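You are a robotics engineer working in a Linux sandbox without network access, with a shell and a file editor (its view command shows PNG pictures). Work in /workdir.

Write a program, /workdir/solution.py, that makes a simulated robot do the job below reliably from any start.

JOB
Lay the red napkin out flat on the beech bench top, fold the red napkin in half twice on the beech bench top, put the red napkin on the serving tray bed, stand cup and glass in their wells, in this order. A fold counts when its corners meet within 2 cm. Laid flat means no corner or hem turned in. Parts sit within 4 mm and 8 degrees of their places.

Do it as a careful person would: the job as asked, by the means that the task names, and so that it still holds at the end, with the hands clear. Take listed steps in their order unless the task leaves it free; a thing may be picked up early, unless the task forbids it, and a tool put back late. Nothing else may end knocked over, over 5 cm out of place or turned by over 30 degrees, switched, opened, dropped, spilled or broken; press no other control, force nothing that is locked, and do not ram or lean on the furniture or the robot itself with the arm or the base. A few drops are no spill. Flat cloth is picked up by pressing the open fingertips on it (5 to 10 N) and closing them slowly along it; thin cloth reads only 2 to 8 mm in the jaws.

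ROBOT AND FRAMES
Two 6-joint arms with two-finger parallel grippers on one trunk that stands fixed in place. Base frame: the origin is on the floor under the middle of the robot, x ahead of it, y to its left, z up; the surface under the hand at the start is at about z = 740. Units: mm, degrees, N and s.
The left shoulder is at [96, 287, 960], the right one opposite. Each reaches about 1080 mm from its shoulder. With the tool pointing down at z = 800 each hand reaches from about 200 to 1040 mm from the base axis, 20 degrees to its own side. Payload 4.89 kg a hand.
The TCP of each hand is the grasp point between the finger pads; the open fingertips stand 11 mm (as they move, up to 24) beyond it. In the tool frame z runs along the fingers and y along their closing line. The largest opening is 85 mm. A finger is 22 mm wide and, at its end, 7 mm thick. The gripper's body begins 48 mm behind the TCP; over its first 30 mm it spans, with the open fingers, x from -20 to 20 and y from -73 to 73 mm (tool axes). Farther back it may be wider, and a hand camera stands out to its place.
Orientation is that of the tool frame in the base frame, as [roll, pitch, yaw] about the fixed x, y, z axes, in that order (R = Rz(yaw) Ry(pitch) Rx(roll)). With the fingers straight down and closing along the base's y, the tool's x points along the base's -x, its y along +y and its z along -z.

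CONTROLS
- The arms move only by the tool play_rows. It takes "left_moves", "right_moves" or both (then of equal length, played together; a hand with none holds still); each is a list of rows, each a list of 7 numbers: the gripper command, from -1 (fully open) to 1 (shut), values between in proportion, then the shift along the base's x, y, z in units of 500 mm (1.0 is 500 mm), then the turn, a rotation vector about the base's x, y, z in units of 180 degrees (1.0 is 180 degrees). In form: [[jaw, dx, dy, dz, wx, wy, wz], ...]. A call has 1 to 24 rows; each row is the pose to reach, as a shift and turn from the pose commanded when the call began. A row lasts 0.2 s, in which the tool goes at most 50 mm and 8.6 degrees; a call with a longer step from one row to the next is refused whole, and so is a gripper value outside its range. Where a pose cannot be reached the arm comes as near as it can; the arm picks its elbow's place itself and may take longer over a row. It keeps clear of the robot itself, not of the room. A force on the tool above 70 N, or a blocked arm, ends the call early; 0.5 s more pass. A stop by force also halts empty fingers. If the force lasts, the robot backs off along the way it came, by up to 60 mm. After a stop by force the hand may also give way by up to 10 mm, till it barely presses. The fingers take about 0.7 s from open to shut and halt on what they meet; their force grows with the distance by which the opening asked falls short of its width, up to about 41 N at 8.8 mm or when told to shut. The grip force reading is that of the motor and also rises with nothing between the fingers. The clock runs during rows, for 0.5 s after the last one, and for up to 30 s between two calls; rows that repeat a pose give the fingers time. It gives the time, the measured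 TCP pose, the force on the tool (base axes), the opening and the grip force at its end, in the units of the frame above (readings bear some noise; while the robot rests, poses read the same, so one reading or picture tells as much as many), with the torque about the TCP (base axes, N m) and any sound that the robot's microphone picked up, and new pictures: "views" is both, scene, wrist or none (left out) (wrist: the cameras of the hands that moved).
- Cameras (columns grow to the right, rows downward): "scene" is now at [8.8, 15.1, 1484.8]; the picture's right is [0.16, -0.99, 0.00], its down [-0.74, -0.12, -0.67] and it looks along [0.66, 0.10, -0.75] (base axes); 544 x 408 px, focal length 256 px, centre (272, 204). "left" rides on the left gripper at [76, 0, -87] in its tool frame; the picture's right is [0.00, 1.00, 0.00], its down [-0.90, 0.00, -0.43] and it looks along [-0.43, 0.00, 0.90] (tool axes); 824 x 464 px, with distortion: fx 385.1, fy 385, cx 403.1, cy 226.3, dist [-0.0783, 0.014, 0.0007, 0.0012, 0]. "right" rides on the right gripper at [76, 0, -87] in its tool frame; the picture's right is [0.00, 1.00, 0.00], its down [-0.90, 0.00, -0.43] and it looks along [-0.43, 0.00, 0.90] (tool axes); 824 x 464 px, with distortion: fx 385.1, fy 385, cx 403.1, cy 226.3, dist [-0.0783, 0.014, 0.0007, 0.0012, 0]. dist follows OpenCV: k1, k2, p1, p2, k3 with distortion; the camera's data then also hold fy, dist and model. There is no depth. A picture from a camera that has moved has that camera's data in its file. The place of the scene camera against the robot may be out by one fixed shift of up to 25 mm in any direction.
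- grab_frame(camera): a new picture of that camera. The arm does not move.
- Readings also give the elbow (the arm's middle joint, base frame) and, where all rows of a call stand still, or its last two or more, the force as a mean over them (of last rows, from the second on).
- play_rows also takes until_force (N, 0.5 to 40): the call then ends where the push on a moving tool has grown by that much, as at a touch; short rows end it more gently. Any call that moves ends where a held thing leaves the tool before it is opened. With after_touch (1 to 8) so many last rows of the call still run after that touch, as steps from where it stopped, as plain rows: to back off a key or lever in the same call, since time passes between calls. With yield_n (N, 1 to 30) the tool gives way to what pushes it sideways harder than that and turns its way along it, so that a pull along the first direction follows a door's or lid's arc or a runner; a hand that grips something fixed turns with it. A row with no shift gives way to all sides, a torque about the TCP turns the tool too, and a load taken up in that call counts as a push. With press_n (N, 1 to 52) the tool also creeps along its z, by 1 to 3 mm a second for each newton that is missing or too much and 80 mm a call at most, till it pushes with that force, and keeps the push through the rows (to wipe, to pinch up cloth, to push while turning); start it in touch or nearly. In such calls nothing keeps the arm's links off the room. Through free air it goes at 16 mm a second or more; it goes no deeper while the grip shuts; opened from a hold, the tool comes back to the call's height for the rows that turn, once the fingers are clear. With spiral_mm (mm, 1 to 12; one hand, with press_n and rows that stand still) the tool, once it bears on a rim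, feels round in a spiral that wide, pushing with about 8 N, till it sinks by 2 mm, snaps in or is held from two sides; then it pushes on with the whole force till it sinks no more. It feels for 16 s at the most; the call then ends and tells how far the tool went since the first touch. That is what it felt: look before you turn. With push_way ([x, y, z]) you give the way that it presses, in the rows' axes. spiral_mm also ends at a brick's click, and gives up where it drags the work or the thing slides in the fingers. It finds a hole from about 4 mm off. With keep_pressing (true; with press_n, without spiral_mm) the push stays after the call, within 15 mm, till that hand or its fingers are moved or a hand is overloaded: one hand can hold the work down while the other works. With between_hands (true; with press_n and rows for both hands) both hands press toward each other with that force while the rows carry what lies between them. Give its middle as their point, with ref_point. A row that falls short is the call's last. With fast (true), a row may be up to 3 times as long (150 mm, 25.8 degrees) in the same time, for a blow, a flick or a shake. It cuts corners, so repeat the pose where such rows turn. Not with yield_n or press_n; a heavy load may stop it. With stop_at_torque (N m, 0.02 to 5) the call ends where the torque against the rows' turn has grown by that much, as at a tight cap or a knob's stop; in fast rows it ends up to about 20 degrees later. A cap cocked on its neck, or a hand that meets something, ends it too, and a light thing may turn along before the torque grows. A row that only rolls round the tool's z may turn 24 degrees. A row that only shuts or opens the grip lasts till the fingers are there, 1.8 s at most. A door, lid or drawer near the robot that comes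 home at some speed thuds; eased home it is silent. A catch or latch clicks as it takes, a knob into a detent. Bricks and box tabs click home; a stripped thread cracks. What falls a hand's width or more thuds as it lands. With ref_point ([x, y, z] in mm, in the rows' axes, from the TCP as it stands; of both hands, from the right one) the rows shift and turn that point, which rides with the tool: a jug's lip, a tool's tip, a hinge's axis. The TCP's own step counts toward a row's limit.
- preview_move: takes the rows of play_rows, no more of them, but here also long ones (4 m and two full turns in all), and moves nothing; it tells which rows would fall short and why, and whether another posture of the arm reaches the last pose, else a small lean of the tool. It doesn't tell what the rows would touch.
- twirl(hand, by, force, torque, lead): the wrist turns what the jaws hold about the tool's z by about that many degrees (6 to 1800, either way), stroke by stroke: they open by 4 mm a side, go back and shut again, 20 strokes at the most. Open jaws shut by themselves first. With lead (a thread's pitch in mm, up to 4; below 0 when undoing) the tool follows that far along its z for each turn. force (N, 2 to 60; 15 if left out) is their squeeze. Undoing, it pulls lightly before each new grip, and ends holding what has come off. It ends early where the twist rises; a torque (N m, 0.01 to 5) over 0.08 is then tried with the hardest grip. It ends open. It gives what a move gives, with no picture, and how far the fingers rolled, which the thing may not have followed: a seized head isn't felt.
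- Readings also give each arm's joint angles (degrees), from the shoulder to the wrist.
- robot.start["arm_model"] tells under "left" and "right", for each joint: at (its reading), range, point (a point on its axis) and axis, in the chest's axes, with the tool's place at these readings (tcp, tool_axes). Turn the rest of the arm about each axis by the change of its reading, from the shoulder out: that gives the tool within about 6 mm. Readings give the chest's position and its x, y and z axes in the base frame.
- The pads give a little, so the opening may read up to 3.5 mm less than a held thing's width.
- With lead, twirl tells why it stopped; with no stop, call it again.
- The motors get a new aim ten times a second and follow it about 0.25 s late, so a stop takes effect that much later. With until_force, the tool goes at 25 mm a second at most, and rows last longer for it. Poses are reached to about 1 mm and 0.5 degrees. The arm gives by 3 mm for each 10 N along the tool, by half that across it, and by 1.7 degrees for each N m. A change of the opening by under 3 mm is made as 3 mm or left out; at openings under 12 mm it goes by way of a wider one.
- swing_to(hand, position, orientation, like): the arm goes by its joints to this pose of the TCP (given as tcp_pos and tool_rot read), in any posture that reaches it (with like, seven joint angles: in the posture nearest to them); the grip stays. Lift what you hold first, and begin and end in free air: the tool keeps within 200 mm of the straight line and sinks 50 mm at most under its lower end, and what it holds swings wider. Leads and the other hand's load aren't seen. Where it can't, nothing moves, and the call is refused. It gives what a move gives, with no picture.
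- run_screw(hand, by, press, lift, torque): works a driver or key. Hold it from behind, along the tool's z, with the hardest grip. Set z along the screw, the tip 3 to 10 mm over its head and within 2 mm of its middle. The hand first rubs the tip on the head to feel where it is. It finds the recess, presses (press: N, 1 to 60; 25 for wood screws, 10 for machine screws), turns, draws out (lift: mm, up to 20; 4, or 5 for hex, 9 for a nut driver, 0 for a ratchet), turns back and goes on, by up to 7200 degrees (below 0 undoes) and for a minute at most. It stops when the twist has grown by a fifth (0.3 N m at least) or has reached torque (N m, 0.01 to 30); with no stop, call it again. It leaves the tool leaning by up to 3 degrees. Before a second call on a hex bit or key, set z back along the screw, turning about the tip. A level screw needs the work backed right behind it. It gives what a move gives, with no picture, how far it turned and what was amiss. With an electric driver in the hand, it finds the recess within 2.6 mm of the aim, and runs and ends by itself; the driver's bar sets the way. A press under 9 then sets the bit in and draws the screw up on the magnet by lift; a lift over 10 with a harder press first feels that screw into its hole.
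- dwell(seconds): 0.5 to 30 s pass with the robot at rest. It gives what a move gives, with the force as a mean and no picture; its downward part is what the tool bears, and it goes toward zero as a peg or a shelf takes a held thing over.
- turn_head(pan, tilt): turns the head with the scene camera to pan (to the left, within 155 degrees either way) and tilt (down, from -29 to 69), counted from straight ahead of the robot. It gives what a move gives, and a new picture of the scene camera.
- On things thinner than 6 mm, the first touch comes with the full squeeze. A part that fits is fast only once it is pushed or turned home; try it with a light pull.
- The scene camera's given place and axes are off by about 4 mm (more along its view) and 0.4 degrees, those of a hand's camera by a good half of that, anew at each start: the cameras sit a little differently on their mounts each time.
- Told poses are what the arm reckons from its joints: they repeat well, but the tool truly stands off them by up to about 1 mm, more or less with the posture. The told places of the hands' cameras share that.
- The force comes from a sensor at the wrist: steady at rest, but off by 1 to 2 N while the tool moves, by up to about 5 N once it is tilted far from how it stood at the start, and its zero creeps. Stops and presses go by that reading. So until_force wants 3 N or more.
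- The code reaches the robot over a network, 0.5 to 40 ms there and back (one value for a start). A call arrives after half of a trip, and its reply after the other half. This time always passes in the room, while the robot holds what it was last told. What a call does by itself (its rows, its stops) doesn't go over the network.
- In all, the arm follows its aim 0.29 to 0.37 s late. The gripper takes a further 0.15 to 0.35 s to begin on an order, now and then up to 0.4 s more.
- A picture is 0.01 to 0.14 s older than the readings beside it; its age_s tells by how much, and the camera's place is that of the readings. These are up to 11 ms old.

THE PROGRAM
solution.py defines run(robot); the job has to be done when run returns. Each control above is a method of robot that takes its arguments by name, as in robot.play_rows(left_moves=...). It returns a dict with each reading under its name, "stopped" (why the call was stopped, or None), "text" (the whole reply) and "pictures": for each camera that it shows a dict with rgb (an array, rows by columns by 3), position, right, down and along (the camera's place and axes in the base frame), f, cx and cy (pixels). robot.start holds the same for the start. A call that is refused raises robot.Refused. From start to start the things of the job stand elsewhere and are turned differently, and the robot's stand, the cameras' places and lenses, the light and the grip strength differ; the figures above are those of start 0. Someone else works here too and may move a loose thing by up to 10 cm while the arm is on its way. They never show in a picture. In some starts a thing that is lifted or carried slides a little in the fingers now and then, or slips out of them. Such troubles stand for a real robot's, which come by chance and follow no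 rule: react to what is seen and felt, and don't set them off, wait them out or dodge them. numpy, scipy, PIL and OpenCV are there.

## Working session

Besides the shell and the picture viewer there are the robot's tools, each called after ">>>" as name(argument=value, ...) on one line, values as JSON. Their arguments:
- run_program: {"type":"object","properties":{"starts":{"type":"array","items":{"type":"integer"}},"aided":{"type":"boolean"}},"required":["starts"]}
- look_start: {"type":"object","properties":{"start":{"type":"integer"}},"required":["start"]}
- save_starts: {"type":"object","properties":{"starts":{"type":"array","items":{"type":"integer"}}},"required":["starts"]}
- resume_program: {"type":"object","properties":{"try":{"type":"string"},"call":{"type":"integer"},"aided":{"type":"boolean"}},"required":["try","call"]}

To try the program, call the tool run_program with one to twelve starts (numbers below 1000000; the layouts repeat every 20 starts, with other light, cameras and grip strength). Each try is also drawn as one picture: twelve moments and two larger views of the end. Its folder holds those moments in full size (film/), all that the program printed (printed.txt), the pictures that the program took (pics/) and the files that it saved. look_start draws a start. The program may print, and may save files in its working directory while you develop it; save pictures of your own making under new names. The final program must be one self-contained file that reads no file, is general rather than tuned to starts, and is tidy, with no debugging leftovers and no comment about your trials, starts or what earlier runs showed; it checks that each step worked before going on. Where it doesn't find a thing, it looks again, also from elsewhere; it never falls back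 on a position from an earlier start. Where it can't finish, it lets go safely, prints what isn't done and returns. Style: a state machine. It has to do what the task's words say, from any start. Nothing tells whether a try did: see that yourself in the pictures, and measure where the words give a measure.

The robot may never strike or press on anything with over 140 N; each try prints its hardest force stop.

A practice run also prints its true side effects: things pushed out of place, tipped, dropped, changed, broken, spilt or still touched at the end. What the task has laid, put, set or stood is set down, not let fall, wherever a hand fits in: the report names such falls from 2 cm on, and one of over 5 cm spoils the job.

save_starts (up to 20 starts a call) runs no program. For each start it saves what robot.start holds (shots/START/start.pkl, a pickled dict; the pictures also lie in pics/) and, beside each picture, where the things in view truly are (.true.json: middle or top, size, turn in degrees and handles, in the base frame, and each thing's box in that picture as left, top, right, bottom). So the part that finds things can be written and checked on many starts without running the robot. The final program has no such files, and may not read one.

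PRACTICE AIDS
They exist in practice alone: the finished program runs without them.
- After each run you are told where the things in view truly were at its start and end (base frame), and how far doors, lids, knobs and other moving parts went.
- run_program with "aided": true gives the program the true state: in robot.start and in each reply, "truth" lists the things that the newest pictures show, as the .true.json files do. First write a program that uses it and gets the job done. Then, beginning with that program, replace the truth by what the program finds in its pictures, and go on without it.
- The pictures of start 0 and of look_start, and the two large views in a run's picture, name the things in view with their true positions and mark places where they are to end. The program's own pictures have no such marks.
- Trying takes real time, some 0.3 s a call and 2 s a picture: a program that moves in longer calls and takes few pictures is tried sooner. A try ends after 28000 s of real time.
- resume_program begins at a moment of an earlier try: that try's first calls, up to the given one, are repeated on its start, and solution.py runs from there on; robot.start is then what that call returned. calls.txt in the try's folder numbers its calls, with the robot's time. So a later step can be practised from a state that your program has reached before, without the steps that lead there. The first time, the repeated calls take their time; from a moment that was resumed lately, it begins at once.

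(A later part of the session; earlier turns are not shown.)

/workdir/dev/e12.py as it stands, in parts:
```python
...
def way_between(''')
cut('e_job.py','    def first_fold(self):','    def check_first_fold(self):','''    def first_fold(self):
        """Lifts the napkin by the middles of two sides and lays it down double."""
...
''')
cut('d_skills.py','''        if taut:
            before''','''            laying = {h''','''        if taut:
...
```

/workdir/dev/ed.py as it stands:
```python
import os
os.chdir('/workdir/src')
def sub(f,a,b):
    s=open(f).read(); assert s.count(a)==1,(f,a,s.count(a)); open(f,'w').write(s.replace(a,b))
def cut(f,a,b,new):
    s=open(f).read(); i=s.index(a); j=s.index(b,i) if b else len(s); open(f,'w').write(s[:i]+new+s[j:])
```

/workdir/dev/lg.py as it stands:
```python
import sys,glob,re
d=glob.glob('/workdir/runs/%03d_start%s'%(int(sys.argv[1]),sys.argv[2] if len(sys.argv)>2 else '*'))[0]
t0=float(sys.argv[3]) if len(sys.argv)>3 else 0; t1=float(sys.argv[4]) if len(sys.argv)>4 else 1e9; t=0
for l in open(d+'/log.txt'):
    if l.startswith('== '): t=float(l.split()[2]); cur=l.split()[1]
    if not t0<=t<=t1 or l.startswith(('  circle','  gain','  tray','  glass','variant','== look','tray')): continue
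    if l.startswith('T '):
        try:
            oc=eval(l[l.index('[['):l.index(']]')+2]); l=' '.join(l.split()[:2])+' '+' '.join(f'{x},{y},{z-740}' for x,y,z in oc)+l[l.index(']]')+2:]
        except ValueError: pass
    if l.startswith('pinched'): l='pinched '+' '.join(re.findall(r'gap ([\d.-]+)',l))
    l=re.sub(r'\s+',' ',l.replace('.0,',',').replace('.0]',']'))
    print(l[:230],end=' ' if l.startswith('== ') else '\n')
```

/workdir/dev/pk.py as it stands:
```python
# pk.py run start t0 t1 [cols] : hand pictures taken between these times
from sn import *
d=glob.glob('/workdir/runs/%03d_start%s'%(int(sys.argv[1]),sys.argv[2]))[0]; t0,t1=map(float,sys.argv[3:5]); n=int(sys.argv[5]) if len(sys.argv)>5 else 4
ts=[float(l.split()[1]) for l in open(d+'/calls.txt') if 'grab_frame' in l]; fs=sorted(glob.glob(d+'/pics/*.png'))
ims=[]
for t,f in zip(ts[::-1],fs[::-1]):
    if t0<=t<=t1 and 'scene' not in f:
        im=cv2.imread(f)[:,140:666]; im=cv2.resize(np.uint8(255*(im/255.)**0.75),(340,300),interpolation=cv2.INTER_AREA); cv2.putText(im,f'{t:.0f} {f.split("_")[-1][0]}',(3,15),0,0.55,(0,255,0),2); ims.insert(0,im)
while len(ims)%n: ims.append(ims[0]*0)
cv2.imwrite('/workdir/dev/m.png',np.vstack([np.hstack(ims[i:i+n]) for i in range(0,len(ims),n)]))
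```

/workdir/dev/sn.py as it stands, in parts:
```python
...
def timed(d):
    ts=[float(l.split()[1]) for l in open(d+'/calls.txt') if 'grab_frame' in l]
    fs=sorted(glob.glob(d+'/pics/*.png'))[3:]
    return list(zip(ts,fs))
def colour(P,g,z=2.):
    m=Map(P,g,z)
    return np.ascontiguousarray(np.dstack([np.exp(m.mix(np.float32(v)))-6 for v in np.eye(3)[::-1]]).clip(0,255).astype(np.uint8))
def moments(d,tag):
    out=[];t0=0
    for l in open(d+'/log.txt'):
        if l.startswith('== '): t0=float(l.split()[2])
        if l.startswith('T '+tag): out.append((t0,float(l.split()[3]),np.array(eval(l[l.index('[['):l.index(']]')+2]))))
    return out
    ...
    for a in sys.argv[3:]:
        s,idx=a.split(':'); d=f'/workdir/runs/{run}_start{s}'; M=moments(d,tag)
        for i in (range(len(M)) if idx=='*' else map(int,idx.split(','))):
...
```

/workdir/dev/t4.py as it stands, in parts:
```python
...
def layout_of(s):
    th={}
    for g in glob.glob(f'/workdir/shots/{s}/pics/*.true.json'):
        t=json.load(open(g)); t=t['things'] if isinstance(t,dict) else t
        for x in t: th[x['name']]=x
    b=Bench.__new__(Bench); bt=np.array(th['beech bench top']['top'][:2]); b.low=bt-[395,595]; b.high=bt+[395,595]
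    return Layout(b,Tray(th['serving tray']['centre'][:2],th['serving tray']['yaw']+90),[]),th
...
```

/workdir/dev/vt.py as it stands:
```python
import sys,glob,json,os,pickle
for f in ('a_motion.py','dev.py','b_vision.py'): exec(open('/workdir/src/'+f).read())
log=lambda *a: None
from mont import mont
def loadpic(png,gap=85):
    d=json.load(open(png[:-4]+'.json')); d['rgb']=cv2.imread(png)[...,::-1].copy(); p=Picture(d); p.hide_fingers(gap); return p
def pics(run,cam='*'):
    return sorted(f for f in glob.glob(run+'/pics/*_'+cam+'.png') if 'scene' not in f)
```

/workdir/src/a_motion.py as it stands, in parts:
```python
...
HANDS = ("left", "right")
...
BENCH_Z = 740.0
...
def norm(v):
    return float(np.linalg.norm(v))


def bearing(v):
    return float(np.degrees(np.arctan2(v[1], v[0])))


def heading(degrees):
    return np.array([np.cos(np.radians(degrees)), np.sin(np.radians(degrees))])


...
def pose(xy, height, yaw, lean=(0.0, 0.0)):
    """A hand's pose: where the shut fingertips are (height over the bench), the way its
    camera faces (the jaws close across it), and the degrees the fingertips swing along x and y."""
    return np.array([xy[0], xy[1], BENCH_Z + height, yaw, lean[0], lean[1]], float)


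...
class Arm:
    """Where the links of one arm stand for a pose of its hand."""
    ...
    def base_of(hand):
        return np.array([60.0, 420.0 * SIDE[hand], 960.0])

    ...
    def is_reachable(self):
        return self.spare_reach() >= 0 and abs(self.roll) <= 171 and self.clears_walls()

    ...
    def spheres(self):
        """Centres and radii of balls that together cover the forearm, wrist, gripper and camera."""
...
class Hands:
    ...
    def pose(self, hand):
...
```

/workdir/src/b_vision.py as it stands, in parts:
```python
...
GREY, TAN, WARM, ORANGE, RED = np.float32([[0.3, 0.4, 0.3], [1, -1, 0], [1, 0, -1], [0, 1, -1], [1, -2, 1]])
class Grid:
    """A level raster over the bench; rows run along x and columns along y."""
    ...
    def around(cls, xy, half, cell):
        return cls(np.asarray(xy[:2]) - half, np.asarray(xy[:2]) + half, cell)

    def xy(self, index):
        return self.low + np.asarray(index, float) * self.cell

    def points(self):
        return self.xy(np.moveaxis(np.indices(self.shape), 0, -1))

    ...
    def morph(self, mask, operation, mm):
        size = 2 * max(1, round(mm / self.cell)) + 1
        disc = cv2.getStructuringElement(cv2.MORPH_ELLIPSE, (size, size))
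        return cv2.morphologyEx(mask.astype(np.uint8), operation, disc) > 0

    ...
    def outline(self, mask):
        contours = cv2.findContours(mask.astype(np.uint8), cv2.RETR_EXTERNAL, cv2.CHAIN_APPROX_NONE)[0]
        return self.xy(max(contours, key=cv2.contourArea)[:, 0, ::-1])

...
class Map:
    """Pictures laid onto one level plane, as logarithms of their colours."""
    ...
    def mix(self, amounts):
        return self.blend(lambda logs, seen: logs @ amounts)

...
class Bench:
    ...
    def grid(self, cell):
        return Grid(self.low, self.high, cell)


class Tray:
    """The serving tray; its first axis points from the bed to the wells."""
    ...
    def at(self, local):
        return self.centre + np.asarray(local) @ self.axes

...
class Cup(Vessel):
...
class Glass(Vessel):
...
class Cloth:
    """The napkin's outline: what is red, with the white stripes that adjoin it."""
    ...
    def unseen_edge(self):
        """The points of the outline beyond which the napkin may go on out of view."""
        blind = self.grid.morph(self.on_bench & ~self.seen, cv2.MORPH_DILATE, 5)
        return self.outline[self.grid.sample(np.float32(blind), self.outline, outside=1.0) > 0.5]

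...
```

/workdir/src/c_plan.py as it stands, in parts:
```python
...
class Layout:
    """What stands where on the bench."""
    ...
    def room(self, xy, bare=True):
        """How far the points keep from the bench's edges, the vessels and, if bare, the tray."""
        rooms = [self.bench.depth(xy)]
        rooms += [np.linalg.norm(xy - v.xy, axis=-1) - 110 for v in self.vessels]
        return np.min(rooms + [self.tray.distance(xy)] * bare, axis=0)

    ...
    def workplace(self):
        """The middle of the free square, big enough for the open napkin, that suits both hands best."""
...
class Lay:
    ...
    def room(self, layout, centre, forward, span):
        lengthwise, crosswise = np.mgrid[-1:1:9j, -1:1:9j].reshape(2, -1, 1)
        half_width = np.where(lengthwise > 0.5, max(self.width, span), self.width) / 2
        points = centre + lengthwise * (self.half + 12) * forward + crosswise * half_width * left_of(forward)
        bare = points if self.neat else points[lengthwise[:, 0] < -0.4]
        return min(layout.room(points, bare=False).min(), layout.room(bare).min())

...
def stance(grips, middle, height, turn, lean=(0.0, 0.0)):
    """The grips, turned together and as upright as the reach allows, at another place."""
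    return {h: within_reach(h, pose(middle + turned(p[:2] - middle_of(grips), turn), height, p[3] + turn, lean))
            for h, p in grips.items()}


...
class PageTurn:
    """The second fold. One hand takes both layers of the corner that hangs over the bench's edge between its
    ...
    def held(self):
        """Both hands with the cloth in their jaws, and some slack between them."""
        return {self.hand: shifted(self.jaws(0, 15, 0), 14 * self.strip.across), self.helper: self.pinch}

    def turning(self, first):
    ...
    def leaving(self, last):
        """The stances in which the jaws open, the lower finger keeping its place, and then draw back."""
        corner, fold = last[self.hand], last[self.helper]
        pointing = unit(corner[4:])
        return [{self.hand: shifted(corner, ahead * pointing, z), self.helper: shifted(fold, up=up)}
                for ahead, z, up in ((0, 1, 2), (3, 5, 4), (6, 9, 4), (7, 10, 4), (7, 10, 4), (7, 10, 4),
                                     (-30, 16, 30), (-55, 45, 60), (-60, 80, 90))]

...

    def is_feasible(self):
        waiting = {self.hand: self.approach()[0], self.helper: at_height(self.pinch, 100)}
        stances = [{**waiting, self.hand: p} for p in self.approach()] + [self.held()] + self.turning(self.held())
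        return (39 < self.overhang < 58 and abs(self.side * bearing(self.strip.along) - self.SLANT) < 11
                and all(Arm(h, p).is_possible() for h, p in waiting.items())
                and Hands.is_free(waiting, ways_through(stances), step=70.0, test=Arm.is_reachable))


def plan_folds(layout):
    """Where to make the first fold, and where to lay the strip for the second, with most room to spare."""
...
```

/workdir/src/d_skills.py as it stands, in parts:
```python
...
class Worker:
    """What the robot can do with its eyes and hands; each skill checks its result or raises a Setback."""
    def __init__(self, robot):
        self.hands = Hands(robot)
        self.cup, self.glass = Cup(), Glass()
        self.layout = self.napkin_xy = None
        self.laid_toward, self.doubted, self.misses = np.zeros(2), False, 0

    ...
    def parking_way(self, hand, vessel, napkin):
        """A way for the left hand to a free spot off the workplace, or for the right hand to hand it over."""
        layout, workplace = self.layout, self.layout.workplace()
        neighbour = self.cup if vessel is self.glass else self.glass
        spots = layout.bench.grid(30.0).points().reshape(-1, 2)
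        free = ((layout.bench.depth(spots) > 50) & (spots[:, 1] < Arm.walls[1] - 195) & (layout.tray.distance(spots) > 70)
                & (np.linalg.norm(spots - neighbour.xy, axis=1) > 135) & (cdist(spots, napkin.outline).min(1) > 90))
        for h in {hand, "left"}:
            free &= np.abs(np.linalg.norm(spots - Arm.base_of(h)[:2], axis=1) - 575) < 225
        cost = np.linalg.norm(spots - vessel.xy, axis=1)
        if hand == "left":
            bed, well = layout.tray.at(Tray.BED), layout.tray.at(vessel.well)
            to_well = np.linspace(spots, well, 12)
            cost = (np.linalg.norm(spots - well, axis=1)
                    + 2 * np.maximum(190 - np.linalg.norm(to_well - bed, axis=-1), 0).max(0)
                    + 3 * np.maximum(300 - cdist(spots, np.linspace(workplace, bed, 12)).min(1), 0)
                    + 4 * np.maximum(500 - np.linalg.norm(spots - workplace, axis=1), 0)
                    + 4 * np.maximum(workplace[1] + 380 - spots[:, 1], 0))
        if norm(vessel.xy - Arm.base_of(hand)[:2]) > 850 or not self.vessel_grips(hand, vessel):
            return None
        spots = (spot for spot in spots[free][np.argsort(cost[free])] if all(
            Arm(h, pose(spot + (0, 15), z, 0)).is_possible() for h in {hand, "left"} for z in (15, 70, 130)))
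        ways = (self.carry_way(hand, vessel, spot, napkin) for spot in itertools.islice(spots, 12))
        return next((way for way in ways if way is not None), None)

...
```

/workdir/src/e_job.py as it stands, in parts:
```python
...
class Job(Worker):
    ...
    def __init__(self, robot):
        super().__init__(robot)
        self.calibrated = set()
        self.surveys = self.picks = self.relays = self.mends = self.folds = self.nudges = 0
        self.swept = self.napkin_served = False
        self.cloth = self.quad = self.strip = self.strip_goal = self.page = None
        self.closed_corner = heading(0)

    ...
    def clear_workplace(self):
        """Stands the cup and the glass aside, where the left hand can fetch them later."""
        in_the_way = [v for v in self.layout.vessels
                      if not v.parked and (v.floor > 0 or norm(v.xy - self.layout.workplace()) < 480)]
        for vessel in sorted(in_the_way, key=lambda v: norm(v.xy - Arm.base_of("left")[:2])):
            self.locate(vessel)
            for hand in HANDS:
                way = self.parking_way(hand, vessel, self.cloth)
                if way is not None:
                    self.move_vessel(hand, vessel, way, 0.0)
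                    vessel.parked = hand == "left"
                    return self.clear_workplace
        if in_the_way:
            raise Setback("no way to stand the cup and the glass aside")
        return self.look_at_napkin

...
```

```bash
cd /workdir/dev; python3 lg.py 101 5 | cut -c1-250
```

```text
== inspect 232.6  quad share 0.988 sides [352.6 351.5 345.6 355.7] diag [493.4 500.3] blunt [5.3 2.9 3.5 3.5] dents [ 4.1 1.2 10.9 14.2] corners [[411, 153], [413, -200], [765, -192], [767, 154]] 
T inspected 764,156,1 408,150,1 411,-200,2 764,-191,1 open 0.99 top 749.0 pairs [347. 350. 501.3] 
== first_fold 237.1  F1 plan [452. -60.] left [335. -60.] {'left': array([589.2, 129.6, 740. , -90. , -0. , -0. ]), 'right': array([ 588.9, -190.3, 740. , 90. , 0. , 0. ])} 
T flat 764,156,1 408,150,1 411,-200,2 764,-191,1 open 0.99 top 749.0 pairs [347. 350. 501.3] 
pinched 2.4 2.4
T pinch1 748,160,1 426,153,1 428,-203,1 749,-193,1 open 0.91 top 758.0 pairs [321.2 322.1 483.9] 
stretched from 320 to 324 t 257.4 | l [351.2, 101.3, 952.6, -90.2, -0.2, 0] F[-0.2, 0.5, 0.2] gap 2.4 ff 5.5 | r [351.2, -222.4, 952.1, 89.6, -0.2, 0.3] F[0.2, 0.8, 0.7] gap 2.4 ff 6.2 
T hang 374,128,53 361,121,49 360,-233,49 361,-222,48 open 0.09 top 966.0 pairs [ 11.1 15.3 361.3] 
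== check_first_fold 265.7  fold1 lengths [360.9 359.2] widths [178.4 177.8] share 0.506 blunt [4. 2.5 5.1 2.2] dents [ 4.2 6.6 11.1 8.9] corners [[453, -232], [631, -242], [453, 128], [630, 117]] overhang -71 slant 90 
T FOLD1 453,130,1 452,122,3 452,-232,1 451,-224,1 open 0.52 top 756.0 pairs [ 8.1 8.3 362. ] 
== check_first_fold 280.6  fold1 lengths [361.8 354. ] widths [177.8 175.9] share 0.487 blunt [2.8 0.1 5.2 2. ] dents [ 2.9 -6.3 12.2 7.8] corners [[343, -81], [434, -234], [646, 115], [730, -40]] overhang 39 slant 33 
T FOLD1 647,117,1 640,113,3 348,-79,-17 352,-75,-14 open 0.52 top 756.0 pairs [ 6.4 8.3 358. ] 
== take_corner 288.1  pinched 2.1 66.3
T corner 647,117,1 640,113,3 356,-71,33 361,-71,31 open 0.51 top 776.0 pairs [ 5.4 8.3 347.9] 
== second_fold 305.8  pinched 2.1 1.5
T both 643,111,1 636,106,3 364,-82,43 369,-82,41 open 0.49 top 786.0 pairs [ 5.4 8.8 341.8] 
T near 643,111,1 636,106,3 600,87,67 602,85,65 open 0.26 top 807.0 pairs [ 3.5 8.8 82.3] 
 corner right [642.3 107.8] [-4.1 -7.4] 
 far corner [646.4 115.2] [643.8 112.9] 
 drift [-1.4 -5.1] 
T down 641,109,1 634,105,3 626,101,39 628,100,37 open 0.24 top 779.0 pairs [ 3. 8.3 41.6] 
landed t 324.0 | l [649, 82.7, 753.9, 48.1, 37.2, -33.5] F[2.2, -3.6, -0.2] gap 2.1 ff 21.1 | r [709, -29.8, 755, -137.1, -0.1, -0.1] F[-2.5, 2.3, 4.4] gap 1.5 ff 21.1 
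T spine 640,109,1 634,105,3 625,101,39 627,100,38 open 0.25 top 779.0 pairs [ 2.4 7.5 41.6] 
T pinned 640,109,1 634,105,3 625,101,39 627,100,38 open 0.25 top 779.0 pairs [ 2.4 7.5 41.6] 
pinned t 331.1 | l [648.3, 82.6, 753.6, 47.9, 37, -33.5] F[0.2, -0.5, -0.1] gap 2.1 ff 20.6 | r [654.2, 46.2, 748.3, -106.8, -14.3, 21.7] F[-0.3, -1, 0.7] gap 0.0 ff 17.3 
T freed 639,110,1 633,105,2 630,112,24 631,110,24 open 0.26 top 767.0 pairs [ 2.2 7.9 24.8] 
== check_second_fold 334.8  fold2 sides [175.5 181.9 153.3 185.6] share 0.244 blunt [3.1 6. 1.5 1.5] dents [8.4 2.2 1.8 1.9] corners [[635, 118], [499, 8], [619, -129], [740, -35]] 
T FOLD2 639,110,1 633,105,2 640,119,12 631,114,12 open 0.26 top 767.0 pairs [ 7.9 10.3 18.6] 
== serve_napkin 338.9  tow 42 turn -45 
pinched 4.5 85.2
T towgrip 635,105,17 634,97,20 647,111,18 634,108,33 open 0.22 top 781.0 pairs [ 8.6 13.5 20.1] 
T towed 778,480,31 772,477,34 790,476,31 778,486,48 open 0.21 top 795.0 pairs [ 7.3 12.6 23.1] 
== check_served 372.6  fold2 sides [186.9 159.5 195.2 187.3] share 0.242 blunt [ 6. 1.4 8.2 19.3] dents [-2.8 -0.6 25.7 28.6] corners [[640, 530], [589, 351], [744, 314], [824, 492]] 
T SERVED 786,471,19 782,470,24 804,473,26 793,479,39 open 0.24 top 786.0 pairs [ 6.5 18.1 22.6] 
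served off [-4. 2.2] along/left [ 1.8 -4.2] turn -7.9 beyond -4 
== serve_vessel 376.2  
```

```bash
cd /workdir/dev; python3 pk.py 101 5 318 380 4; python3 -c "
import cv2; print(cv2.imread('m.png').shape)"
```

```text
(900, 1360, 3)
```

View /workdir/dev/m.png

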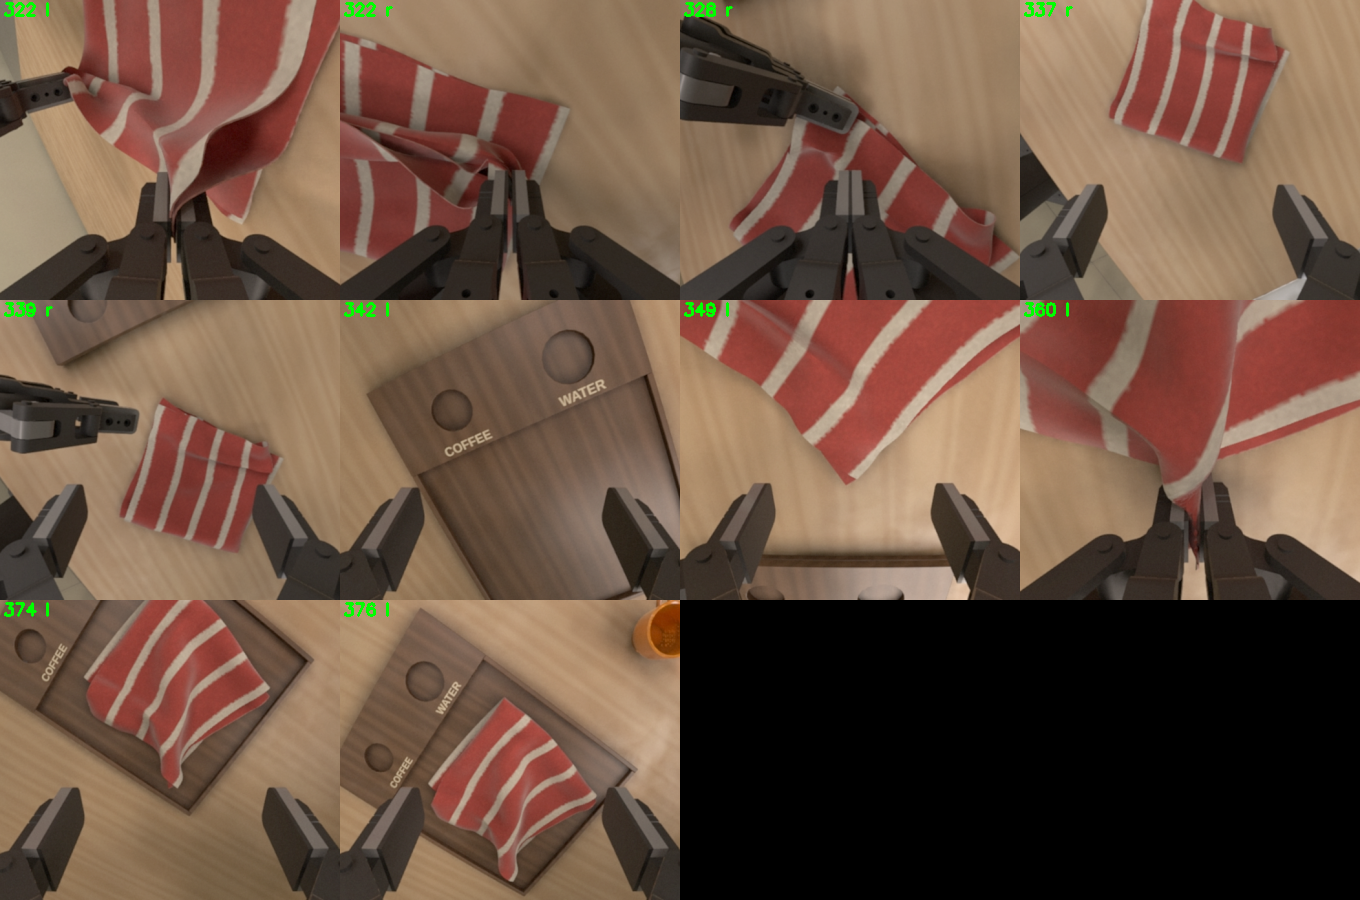

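```bash
cd /workdir/dev; cat > tv.py <<'E'
# tv.py run tag[,tag] start[:idx] ... -> top-down views at logged moments (works for resumed runs too)
from sn import *
def timed(d):
    ts=[float(l.split()[1]) for l in open(d+'/calls.txt') if 'grab_frame' in l]; fs=sorted(glob.glob(d+'/pics/*.png'))
    return list(zip(ts[::-1],fs[::-1]))[::-1]
run,tags=sys.argv[1:3]; ims=[]; half=float(os.environ.get('HALF',140)); px=int(os.environ.get('PX',380))
for a in sys.argv[3:]:
  for tag in tags.split(','):
    s,idx=(a.split(':')+['0'])[:2]; d=f'/workdir/runs/{run}_start{s}'; M=moments(d,tag)
    if not M: ims.append(np.zeros((px,px,3),np.uint8)); continue
    t0,t1,oc=M[int(idx)]
    P=[loadpic(f) for t,f in timed(d) if t0<t<=t1+0.05 and 'scene' not in f]
    c=(oc[:,:2].min(0)+oc[:,:2].max(0))/2; z=9. if tag=='SERVED' else 3.
    g=Grid.around(c,330,3.); m=Map(P,g,z); r=g.morph((m.mix(RED)>0.45)&m.seen,cv2.MORPH_CLOSE,8); lab,n=ndimage.label(r); k=1+np.argmax(ndimage.sum(r,lab,range(1,n+1))); c=g.points()[lab==k].mean(0)
    g=Grid.around(c,half,2*half/px); im=colour(P[-1:] if os.environ.get('LAST') else P,g,z)
    for q in oc: cv2.circle(im,tuple(((q[:2]-g.low)/g.cell)[::-1].astype(int).tolist()),2,(255,0,0),-1)
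    im=np.ascontiguousarray(im[::-1,::-1][:px,:px]); cv2.putText(im,f'{s}:{tag[-2:]} {cdist(oc,oc).max():.0f}',(3,15),0,0.55,(0,255,0),2); ims.append(im)
n=int(os.environ.get('COLS',4))
while len(ims)%n: ims.append(ims[0]*0)
cv2.imwrite('m.png',np.vstack([np.hstack(ims[i:i+n]) for i in range(0,len(ims),n)]))
E
LAST=1 COLS=2 PX=560 python3 tv.py 101 FOLD2,SERVED 5
```

```text
(no output)
```

View /workdir/dev/m.png

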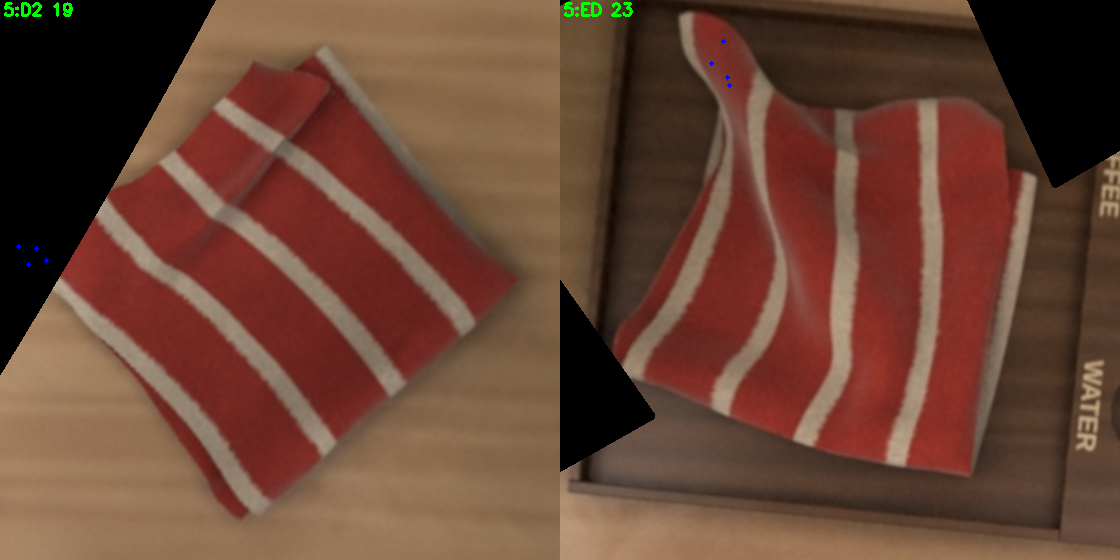

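```bash
cd /workdir/dev; grep -h -B1 'T SERVED' ../runs/098_start{2002,2009,2014}/log.txt | cut -c1-230; cat > d1.py <<'E'
from sn import *
exec(open('/workdir/src/c_plan.py').read())
from t4 import layout_of
ims=[]
for s in (2002,2009,2014):
    d=f'/workdir/runs/098_start{s}'; t0,t1,oc=moments(d,'SERVED')[0]
    F=[f for t,f in timed(d) if t0<t<=t1+0.05 and 'scene' not in f]; P=[loadpic(f) for f in F]
    L,_=layout_of(s%20); c=L.tray.at(Tray.BED); g=Grid.around(c,380,3.); cl=Cloth(P,L.bench,g); print(s,len(P),len(cl.unseen_edge()),cl.area)
    im=colour(P,g); im[cl.mask]=im[cl.mask]//2+np.uint8([0,100,0]); ims.append(cv2.resize(im,None,fx=2,fy=2)); 
cv2.imwrite('m.png',np.hstack(ims))
E
python3 d1.py
```

```text
fold2 sides [172.9 170.  195.3 151.7] share 0.252 blunt [ 0.4 10.7  3.4  0.9] dents [2.  4.8 1.  3. ] corners [[678.0, 742.0], [506.0, 725.0], [519.0, 556.0], [711.0, 594.0]]
T SERVED t 354.7 [[523, 552, 747], [558, 545, 747], [535, 556, 747], [550, 562, 747]] open 0.25 top 780.0 pairs [12.6 16.2 35.7]
--
fold2 sides [167.4 187.1 181.3 149.4] share 0.247 blunt [7.  3.5 2.4 5.9] dents [-0.5  2.8  5.3  3.2] corners [[674.0, 635.0], [514.0, 584.0], [594.0, 414.0], [750.0, 507.0]]
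T SERVED t 457.9 [[591, 415, 747], [591, 424, 749], [588, 442, 753], [585, 451, 766]] open 0.24 top 783.0 pairs [ 9.2 16.1 41.1]
--
fold2 sides [164.4 185.9 179.7 156.9] share 0.227 blunt [0.  6.1 3.3 6.9] dents [  7.5   5.3   3.4 117.9] corners [[613.0, 351.0], [540.0, 204.0], [711.0, 132.0], [763.0, 304.0]]
T SERVED t 607.0 [[709, 130, 748], [684, 142, 747], [684, 142, 747], [666, 167, 754]] open 0.25 top 782.0 pairs [ 0.  27.7 57. ]
2002 1 26 30888.0
2009 1 18 30645.0
2014 1 24 28089.0
```

View /workdir/dev/m.png

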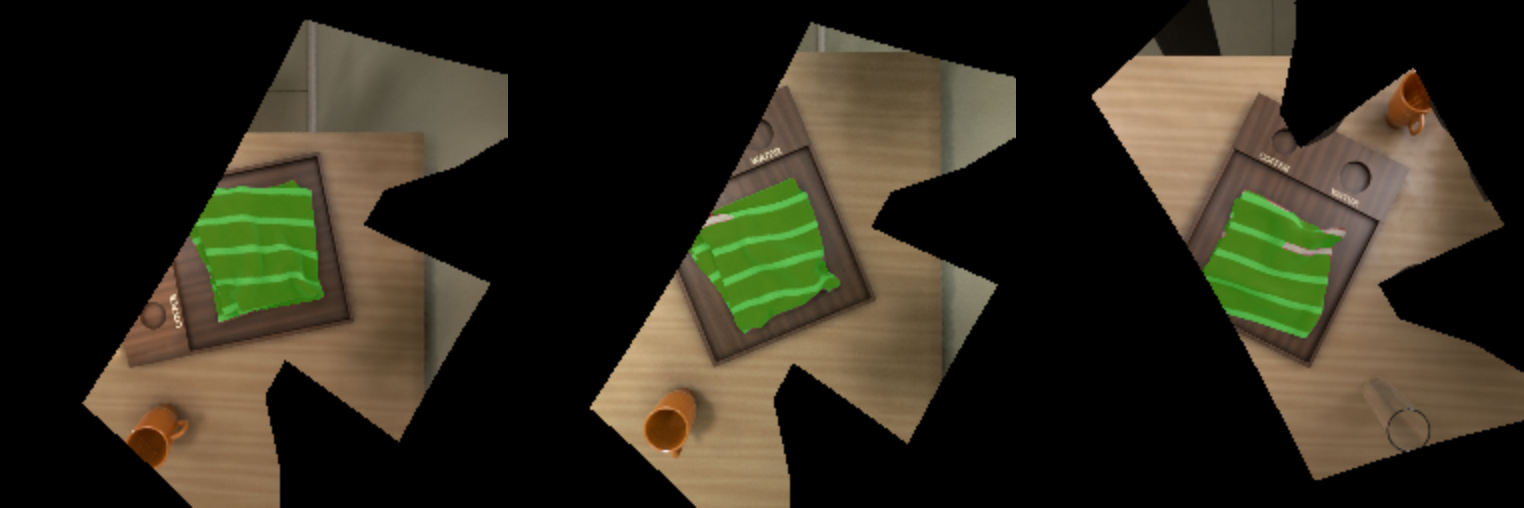

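```bash
cd /workdir/dev; python3 - <<'E'
from ed import *
sub('c_plan.py','''    def is_feasible(self):
        waiting''','''    def room(self, xy):
        """How far these points keep from where the leaning arm comes down to a glass's height."""
        last = self.turning(self.held())[-1]
        centres, radii = np.hstack([np.c_[Arm(self.hand, p[self.hand]).spheres()].T
                                    for p in (last, self.leaving(last)[-2])])[[0, 1, 2]].T, None
        return None

    def is_feasible(self):
        waiting''')
cut('c_plan.py','    def room(self, xy):\n        """How far these points keep from where the leaning','    def is_feasible(self):\n        waiting','''    def room(self, xy):
        """How far these points keep from where the leaning arm comes down to the height of a glass."""
        last = self.turning(self.held())[-1]
        balls = np.vstack([np.c_[Arm(self.hand, stance[self.hand]).spheres()] for stance in [last] + self.leaving(last)])
        balls = balls[balls[:, 2] - balls[:, 3] < BENCH_Z + 120]
        return (cdist(np.reshape(xy, (-1, 2)), balls[:, :2]) - balls[:, 3]).min(1)

''')
sub('d_skills.py','''        for h in {hand, "left"}:
            free &=''','''        free &= self.page.room(spots) > 85
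        for h in {hand, "left"}:
            free &=''')
sub('d_skills.py',"self.layout = self.napkin_xy = None","self.layout = self.napkin_xy = self.page = None")
sub('e_job.py',"self.strip_goal = self.page = None","self.strip_goal = None")
sub('e_job.py','''        in_the_way = [v for v in self.layout.vessels
                      if not v.parked and (v.floor > 0 or norm(v.xy - self.layout.workplace()) < 480)]
''','''        layout = self.layout
        self.page = PageTurn(plan_folds(Layout(layout.bench, layout.tray, ()))[1], layout.bench.low[0])
        in_the_way = [v for v in layout.vessels if not v.parked and (
            v.floor > 0 or norm(v.xy - layout.workplace()) < 480 or self.page.room(v.xy) < 75)]
''')
sub('dev.py',"V={}","V={}")
E
sed -i 's/^def timed(d):/def timed(d):\n    ts=[float(l.split()[1]) for l in open(d+"\/calls.txt") if "grab_frame" in l]; fs=sorted(glob.glob(d+"\/pics\/*.png"))\n    return list(zip(ts[::-1],fs[::-1]))[::-1]\ndef timed0(d):/' sn.py
cat > t18.py <<'E'
from t4 import *
exec(open('/workdir/src/d_skills.py').read())
np.set_printoptions(precision=0,suppress=True,linewidth=200)
class NC:
    def __init__(s,c):
        s.grid=Grid.around(c,300,3.); s.mask=np.linalg.norm(s.grid.points()-c,axis=-1)<110; s.outline=s.grid.outline(s.mask); s.centre=c
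for s in range(20):
    L,th=layout_of(s); Arm.walls=L.bench.high; t0=time.time()
    W=Worker.__new__(Worker); W.cup,W.glass=Cup(),Glass(); L.vessels=(W.cup,W.glass); W.layout=L
    W.cup.xy=np.array(th['orange demitasse cup']['centre'][:2]); W.glass.xy=np.array(th['small water glass']['centre'][:2])
    W.page=PageTurn(plan_folds(Layout(L.bench,L.tray,()))[1],L.bench.low[0]); nap=NC(np.array(th['red napkin']['centre'][:2])); t1=time.time()-t0
    out=[]
    for it in range(5):
        todo=sorted([v for v in L.vessels if not v.parked],key=lambda v: norm(v.xy-Arm.base_of('left')[:2])); done=False
        for v in todo:
            for h in HANDS:
                w=W.parking_way(h,v,nap)
                if w is not None: v.xy=w[-1]; v.parked=h=='left'; out.append((v.name,h[0],v.xy.round().tolist(),round(W.page.room(v.xy)[0]))); done=True; break
            if done: break
    g=plan_folds(L)[1]
    print(s,L.tray.centre,out,all(v.parked for v in L.vessels),round(t1,1),g.near_open-W.page.strip.near_open)
E
python3 t18.py
```

```text
0 [763. 410.] [('cup', 'l', [575.0, 695.0], 246), ('glass', 'l', [545.0, 545.0], 93)] True 0.1 [0. 0.]
1 [535. 301.] [('cup', 'l', [405.0, 535.0], 116), ('glass', 'l', [615.0, 565.0], 267)] True 0.1 [0. 0.]
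2 [621. 603.] [('cup', 'l', [855.0, 485.0], 315), ('glass', 'l', [825.0, 635.0], 358)] True 0.1 [0. 0.]
3 [659. 323.] [('cup', 'l', [475.0, 525.0], 100), ('glass', 'l', [715.0, 585.0], 290)] True 0.1 [0. 0.]
4 [673. 481.] [('cup', 'l', [855.0, 395.0], 291), ('glass', 'l', [495.0, 695.0], 241)] True 0.1 [0. 0.]
5 [689. 369.] [('cup', 'l', [445.0, 585.0], 131), ('glass', 'l', [625.0, 615.0], 236)] True 0.1 [0. 0.]
6 [701. 354.] [('cup', 'l', [445.0, 545.0], 91), ('glass', 'r', [505.0, -235.0], 280), ('glass', 'l', [775.0, 125.0], 121)] True 0.1 [  0. -80.]
7 [549. 585.] [('cup', 'l', [845.0, 515.0], 404), ('glass', 'l', [785.0, 665.0], 418)] True 0.1 [0. 0.]
8 [596. 158.] [('cup', 'l', [465.0, 405.0], 86), ('glass', 'r', [405.0, -285.0], 210), ('glass', 'l', [615.0, 405.0], 191)] True 0.1 [0. 0.]
9 [590. 518.] [('cup', 'l', [845.0, 415.0], 370), ('glass', 'l', [725.0, 325.0], 221)] True 0.1 [0. 0.]
10 [792. 230.] [('cup', 'r', [605.0, -145.0], 112), ('cup', 'l', [725.0, 485.0], 181), ('glass', 'r', [545.0, -205.0], 188), ('glass', 'l', [575.0, 485.0], 95)] True 0.1 [0. 0.]
11 [556. 239.] [('cup', 'l', [435.0, 485.0], 91), ('glass', 'r', [405.0, -295.0], 300), ('glass', 'l', [585.0, 485.0], 193)] True 0.1 [0. 0.]Traceback (most recent call last):
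  File "/workdir/dev/t18.py", line 20, in <module>
    g=plan_folds(L)[1]
      ~~~~~~~~~~^^^
  File "<string>", line 285, in plan_folds
vt.Setback: no room for the folds
```

```bash
cd /workdir/dev; python3 - <<'E'
from ed import *
sub('c_plan.py','< BENCH_Z + 120]','< BENCH_Z + 100]')
sub('d_skills.py','self.page.room(spots) > 85','self.page.room(spots) > 62')
sub('e_job.py','self.page.room(v.xy) < 75','self.page.room(v.xy) < 55')
E
sed -i 's/^    g=plan_folds(L)\[1\]/    try: g=plan_folds(L)[1]\n    except Setback: g=W.page.strip; out.append("NOFOLD")/; s/print(s,L.tray.centre,/print(s,L.tray.centre,W.page.strip.near_open,/' t18.py; python3 t18.py
```

```text
0 [763. 410.] [438. -60.] [('cup', 'l', [575.0, 695.0], 246), ('glass', 'l', [545.0, 545.0], 93)] True 0.1 [0. 0.]
1 [535. 301.] [ 238. -100.] [('cup', 'l', [405.0, 535.0], 122), ('glass', 'l', [615.0, 565.0], 267)] True 0.1 [0. 0.]
2 [621. 603.] [388. -60.] [('cup', 'l', [855.0, 485.0], 315), ('glass', 'l', [825.0, 635.0], 358)] True 0.1 [0. 0.]
3 [659. 323.] [ 338. -100.] [('cup', 'l', [445.0, 495.0], 76), ('glass', 'l', [595.0, 585.0], 214)] True 0.1 [0. 0.]
4 [673. 481.] [388. -60.] [('cup', 'l', [855.0, 395.0], 291), ('glass', 'l', [495.0, 695.0], 241)] True 0.1 [0. 0.]
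5 [689. 369.] [338. -60.] [('cup', 'l', [445.0, 585.0], 131), ('glass', 'l', [625.0, 615.0], 236)] True 0.1 [0. 0.]
6 [701. 354.] [338. -60.] [('cup', 'l', [475.0, 515.0], 71), ('glass', 'r', [505.0, -235.0], 280), ('glass', 'l', [775.0, 125.0], 121)] True 0.1 [  0. -80.]
7 [549. 585.] [288. -60.] [('cup', 'l', [845.0, 515.0], 404), ('glass', 'l', [785.0, 665.0], 418)] True 0.1 [0. 0.]
8 [596. 158.] [ 238. -180.] [('cup', 'l', [465.0, 405.0], 86), ('glass', 'r', [405.0, -285.0], 210), ('glass', 'l', [615.0, 405.0], 191)] True 0.1 [0. 0.]
9 [590. 518.] [288. -60.] [('cup', 'l', [845.0, 415.0], 370), ('glass', 'l', [725.0, 325.0], 221)] True 0.1 [0. 0.]
10 [792. 230.] [ 438. -140.] [('cup', 'r', [605.0, -145.0], 112), ('cup', 'l', [725.0, 485.0], 181), ('glass', 'r', [545.0, -205.0], 188), ('glass', 'l', [575.0, 455.0], 77)] True 0.1 [0. 0.]
11 [556. 239.] [ 238. -100.] [('cup', 'l', [405.0, 485.0], 76), ('glass', 'r', [405.0, -295.0], 300), ('glass', 'l', [555.0, 485.0], 169)] True 0.1 [0. 0.]
12 [741. 279.] [ 338. -100.] [('cup', 'l', [565.0, 435.0], 78), ('glass', 'r', [475.0, -255.0], 265), ('glass', 'l', [445.0, -15.0], 69), 'NOFOLD'] True 0.1 [0. 0.]
13 [619. 373.] [288. -60.] [('cup', 'l', [395.0, 565.0], 110), ('glass', 'l', [845.0, 535.0], 410)] True 0.1 [0. 0.]
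14 [601. 266.] [ 288. -100.] [('cup', 'l', [845.0, 405.0], 371), ('glass', 'r', [425.0, -285.0], 294), ('glass', 'l', [815.0, 165.0], 236)] True 0.1 [0. 0.]
15 [619. 321.] [288. -60.] [('cup', 'l', [845.0, 475.0], 394), ('glass', 'l', [695.0, 535.0], 272)] True 0.1 [0. 0.]
16 [693. 386.] [388. -60.] [('cup', 'l', [495.0, 585.0], 132), ('glass', 'l', [645.0, 615.0], 221)] True 0.1 [0. 0.]
17 [768. 319.] [ 388. -100.] [('cup', 'l', [795.0, 585.0], 315), ('glass', 'r', [555.0, -195.0], 201), ('glass', 'l', [495.0, 495.0], 77)] True 0.1 [0. 0.]
18 [567. 234.] [ 288. -120.] [('cup', 'l', [845.0, 305.0], 338), ('glass', 'r', [455.0, -265.0], 250), ('glass', 'l', [785.0, 455.0], 321)] True 0.1 [0. 0.]
19 [775. 490.] [388. -60.] [('cup', 'l', [555.0, 645.0], 204), ('glass', 'l', [555.0, 495.0], 72)] True 0.1 [0. 0.]
```

```bash
cd /workdir/dev; cat > t19.py <<'E'
from t4 import *
np.set_printoptions(precision=0,suppress=True,linewidth=200)
for s in (6,9,12,14,0):
    L,th=layout_of(s); Arm.walls=L.bench.high
    d,g=plan_folds(L); pg=PageTurn(g,L.bench.low[0]); last=pg.turning(pg.held())[-1]['left']
    for lean,off in ((50,15),(46,15),(42,15),(50,0),(46,0),(50,-15),(46,-15)):
        pt=bearing(g.across)+off; p=pose(last[:2],14,pt+90,lean*heading(pt)); a=Arm('left',p); c,r=a.spheres(); low=c[:,2]-r-740
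        print(s,lean,off,'roll',round(a.roll),'fore',low[13],'w1',low[14:19].min().round(),'w2',low[19:23].min().round(),c[19][:2],'tool',low[23:29],a.is_reachable())
E
python3 t19.py
```

```text
6 50 15 roll 62 fore 71.1408428321131 w1 73.0 w2 56.0 [416. 236.] tool [157. 134. 112.  89.  67.  44.] True
6 46 15 roll 61 fore 89.69932523908267 w1 92.0 w2 76.0 [420. 229.] tool [172. 148. 123.  99.  74.  50.] True
6 42 15 roll 60 fore 107.454522652322 w1 109.0 w2 95.0 [425. 222.] tool [186. 160. 134. 108.  82.  55.] True
6 50 0 roll 44 fore 85.96269956747847 w1 88.0 w2 75.0 [445. 261.] tool [157. 134. 112.  89.  67.  44.] True
6 46 0 roll 43 fore 103.81496554108526 w1 106.0 w2 94.0 [448. 253.] tool [172. 148. 123.  99.  74.  50.] True
6 50 -15 roll 22 fore 110.62580554338524 w1 113.0 w2 106.0 [481. 276.] tool [157. 134. 112.  89.  67.  44.] True
6 46 -15 roll 22 fore 125.916409167565 w1 128.0 w2 121.0 [483. 266.] tool [172. 148. 123.  99.  74.  50.] True
9 50 15 roll 63 fore 70.66951780638169 w1 73.0 w2 56.0 [367. 237.] tool [157. 134. 112.  89.  67.  44.] True
9 46 15 roll 62 fore 89.18515029978641 w1 91.0 w2 75.0 [371. 231.] tool [172. 148. 123.  99.  74.  50.] True
9 42 15 roll 61 fore 106.91280555271635 w1 109.0 w2 94.0 [376. 224.] tool [186. 160. 134. 108.  82.  55.] True
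9 50 0 roll 44 fore 85.52939731311403 w1 88.0 w2 74.0 [395. 262.] tool [157. 134. 112.  89.  67.  44.] True
9 46 0 roll 43 fore 103.29083559274193 w1 105.0 w2 93.0 [398. 254.] tool [172. 148. 123.  99.  74.  50.] True
9 50 -15 roll 22 fore 110.38053619344362 w1 112.0 w2 105.0 [431. 276.] tool [157. 134. 112.  89.  67.  44.] True
9 46 -15 roll 22 fore 125.50981749803248 w1 128.0 w2 121.0 [433. 267.] tool [172. 148. 123.  99.  74.  50.] True
12 50 15 roll 66 fore 68.91006593452585 w1 71.0 w2 53.0 [420. 203.] tool [157. 134. 112.  89.  67.  44.] True
12 46 15 roll 65 fore 87.50579110063916 w1 90.0 w2 73.0 [424. 196.] tool [172. 148. 123.  99.  74.  50.] True
12 42 15 roll 64 fore 105.35491746914738 w1 107.0 w2 92.0 [428. 189.] tool [186. 160. 134. 108.  82.  55.] True
12 50 0 roll 49 fore 81.47856263131496 w1 83.0 w2 69.0 [449. 229.] tool [157. 134. 112.  89.  67.  44.] True
12 46 0 roll 48 fore 99.67978080110925 w1 102.0 w2 88.0 [452. 220.] tool [172. 148. 123.  99.  74.  50.] True
12 50 -15 roll 28 fore 103.56806416853465 w1 106.0 w2 97.0 [484. 244.] tool [157. 134. 112.  89.  67.  44.] True
12 46 -15 roll 27 fore 119.78103691195349 w1 122.0 w2 114.0 [486. 235.] tool [172. 148. 123.  99.  74.  50.] True
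14 50 15 roll 67 fore 68.32635237736781 w1 70.0 w2 53.0 [372. 205.] tool [157. 134. 112.  89.  67.  44.] True
14 46 15 roll 66 fore 86.89033565796603 w1 89.0 w2 72.0 [375. 198.] tool [172. 148. 123.  99.  74.  50.] True
14 42 15 roll 66 fore 104.72512795375212 w1 107.0 w2 91.0 [380. 191.] tool [186. 160. 134. 108.  82.  55.] True
14 50 0 roll 50 fore 80.69117715957748 w1 83.0 w2 68.0 [400. 230.] tool [157. 134. 112.  89.  67.  44.] True
14 46 0 roll 49 fore 98.84834720917797 w1 101.0 w2 87.0 [403. 222.] tool [172. 148. 123.  99.  74.  50.] True
14 50 -15 roll 28 fore 102.6961999473424 w1 105.0 w2 96.0 [435. 245.] tool [157. 134. 112.  89.  67.  44.] True
14 46 -15 roll 28 fore 118.85335682474897 w1 121.0 w2 112.0 [437. 236.] tool [172. 148. 123.  99.  74.  50.] True
0 50 15 roll 61 fore 71.87465441589336 w1 74.0 w2 57.0 [515. 234.] tool [157. 134. 112.  89.  67.  44.] True
0 46 15 roll 60 fore 90.50745457257585 w1 93.0 w2 77.0 [519. 227.] tool [172. 148. 123.  99.  74.  50.] True
0 42 15 roll 59 fore 108.31402568042051 w1 110.0 w2 96.0 [524. 219.] tool [186. 160. 134. 108.  82.  55.] True
0 50 0 roll 43 fore 86.62608285569365 w1 89.0 w2 76.0 [544. 260.] tool [157. 134. 112.  89.  67.  44.] True
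0 46 0 roll 42 fore 104.62455565482708 w1 107.0 w2 95.0 [547. 251.] tool [172. 148. 123.  99.  74.  50.] True
0 50 -15 roll 21 fore 111.00374556628879 w1 113.0 w2 106.0 [581. 275.] tool [157. 134. 112.  89.  67.  44.] True
0 46 -15 roll 21 fore 126.54678781155246 w1 129.0 w2 122.0 [583. 266.] tool [172. 148. 123.  99.  74.  50.] True
```

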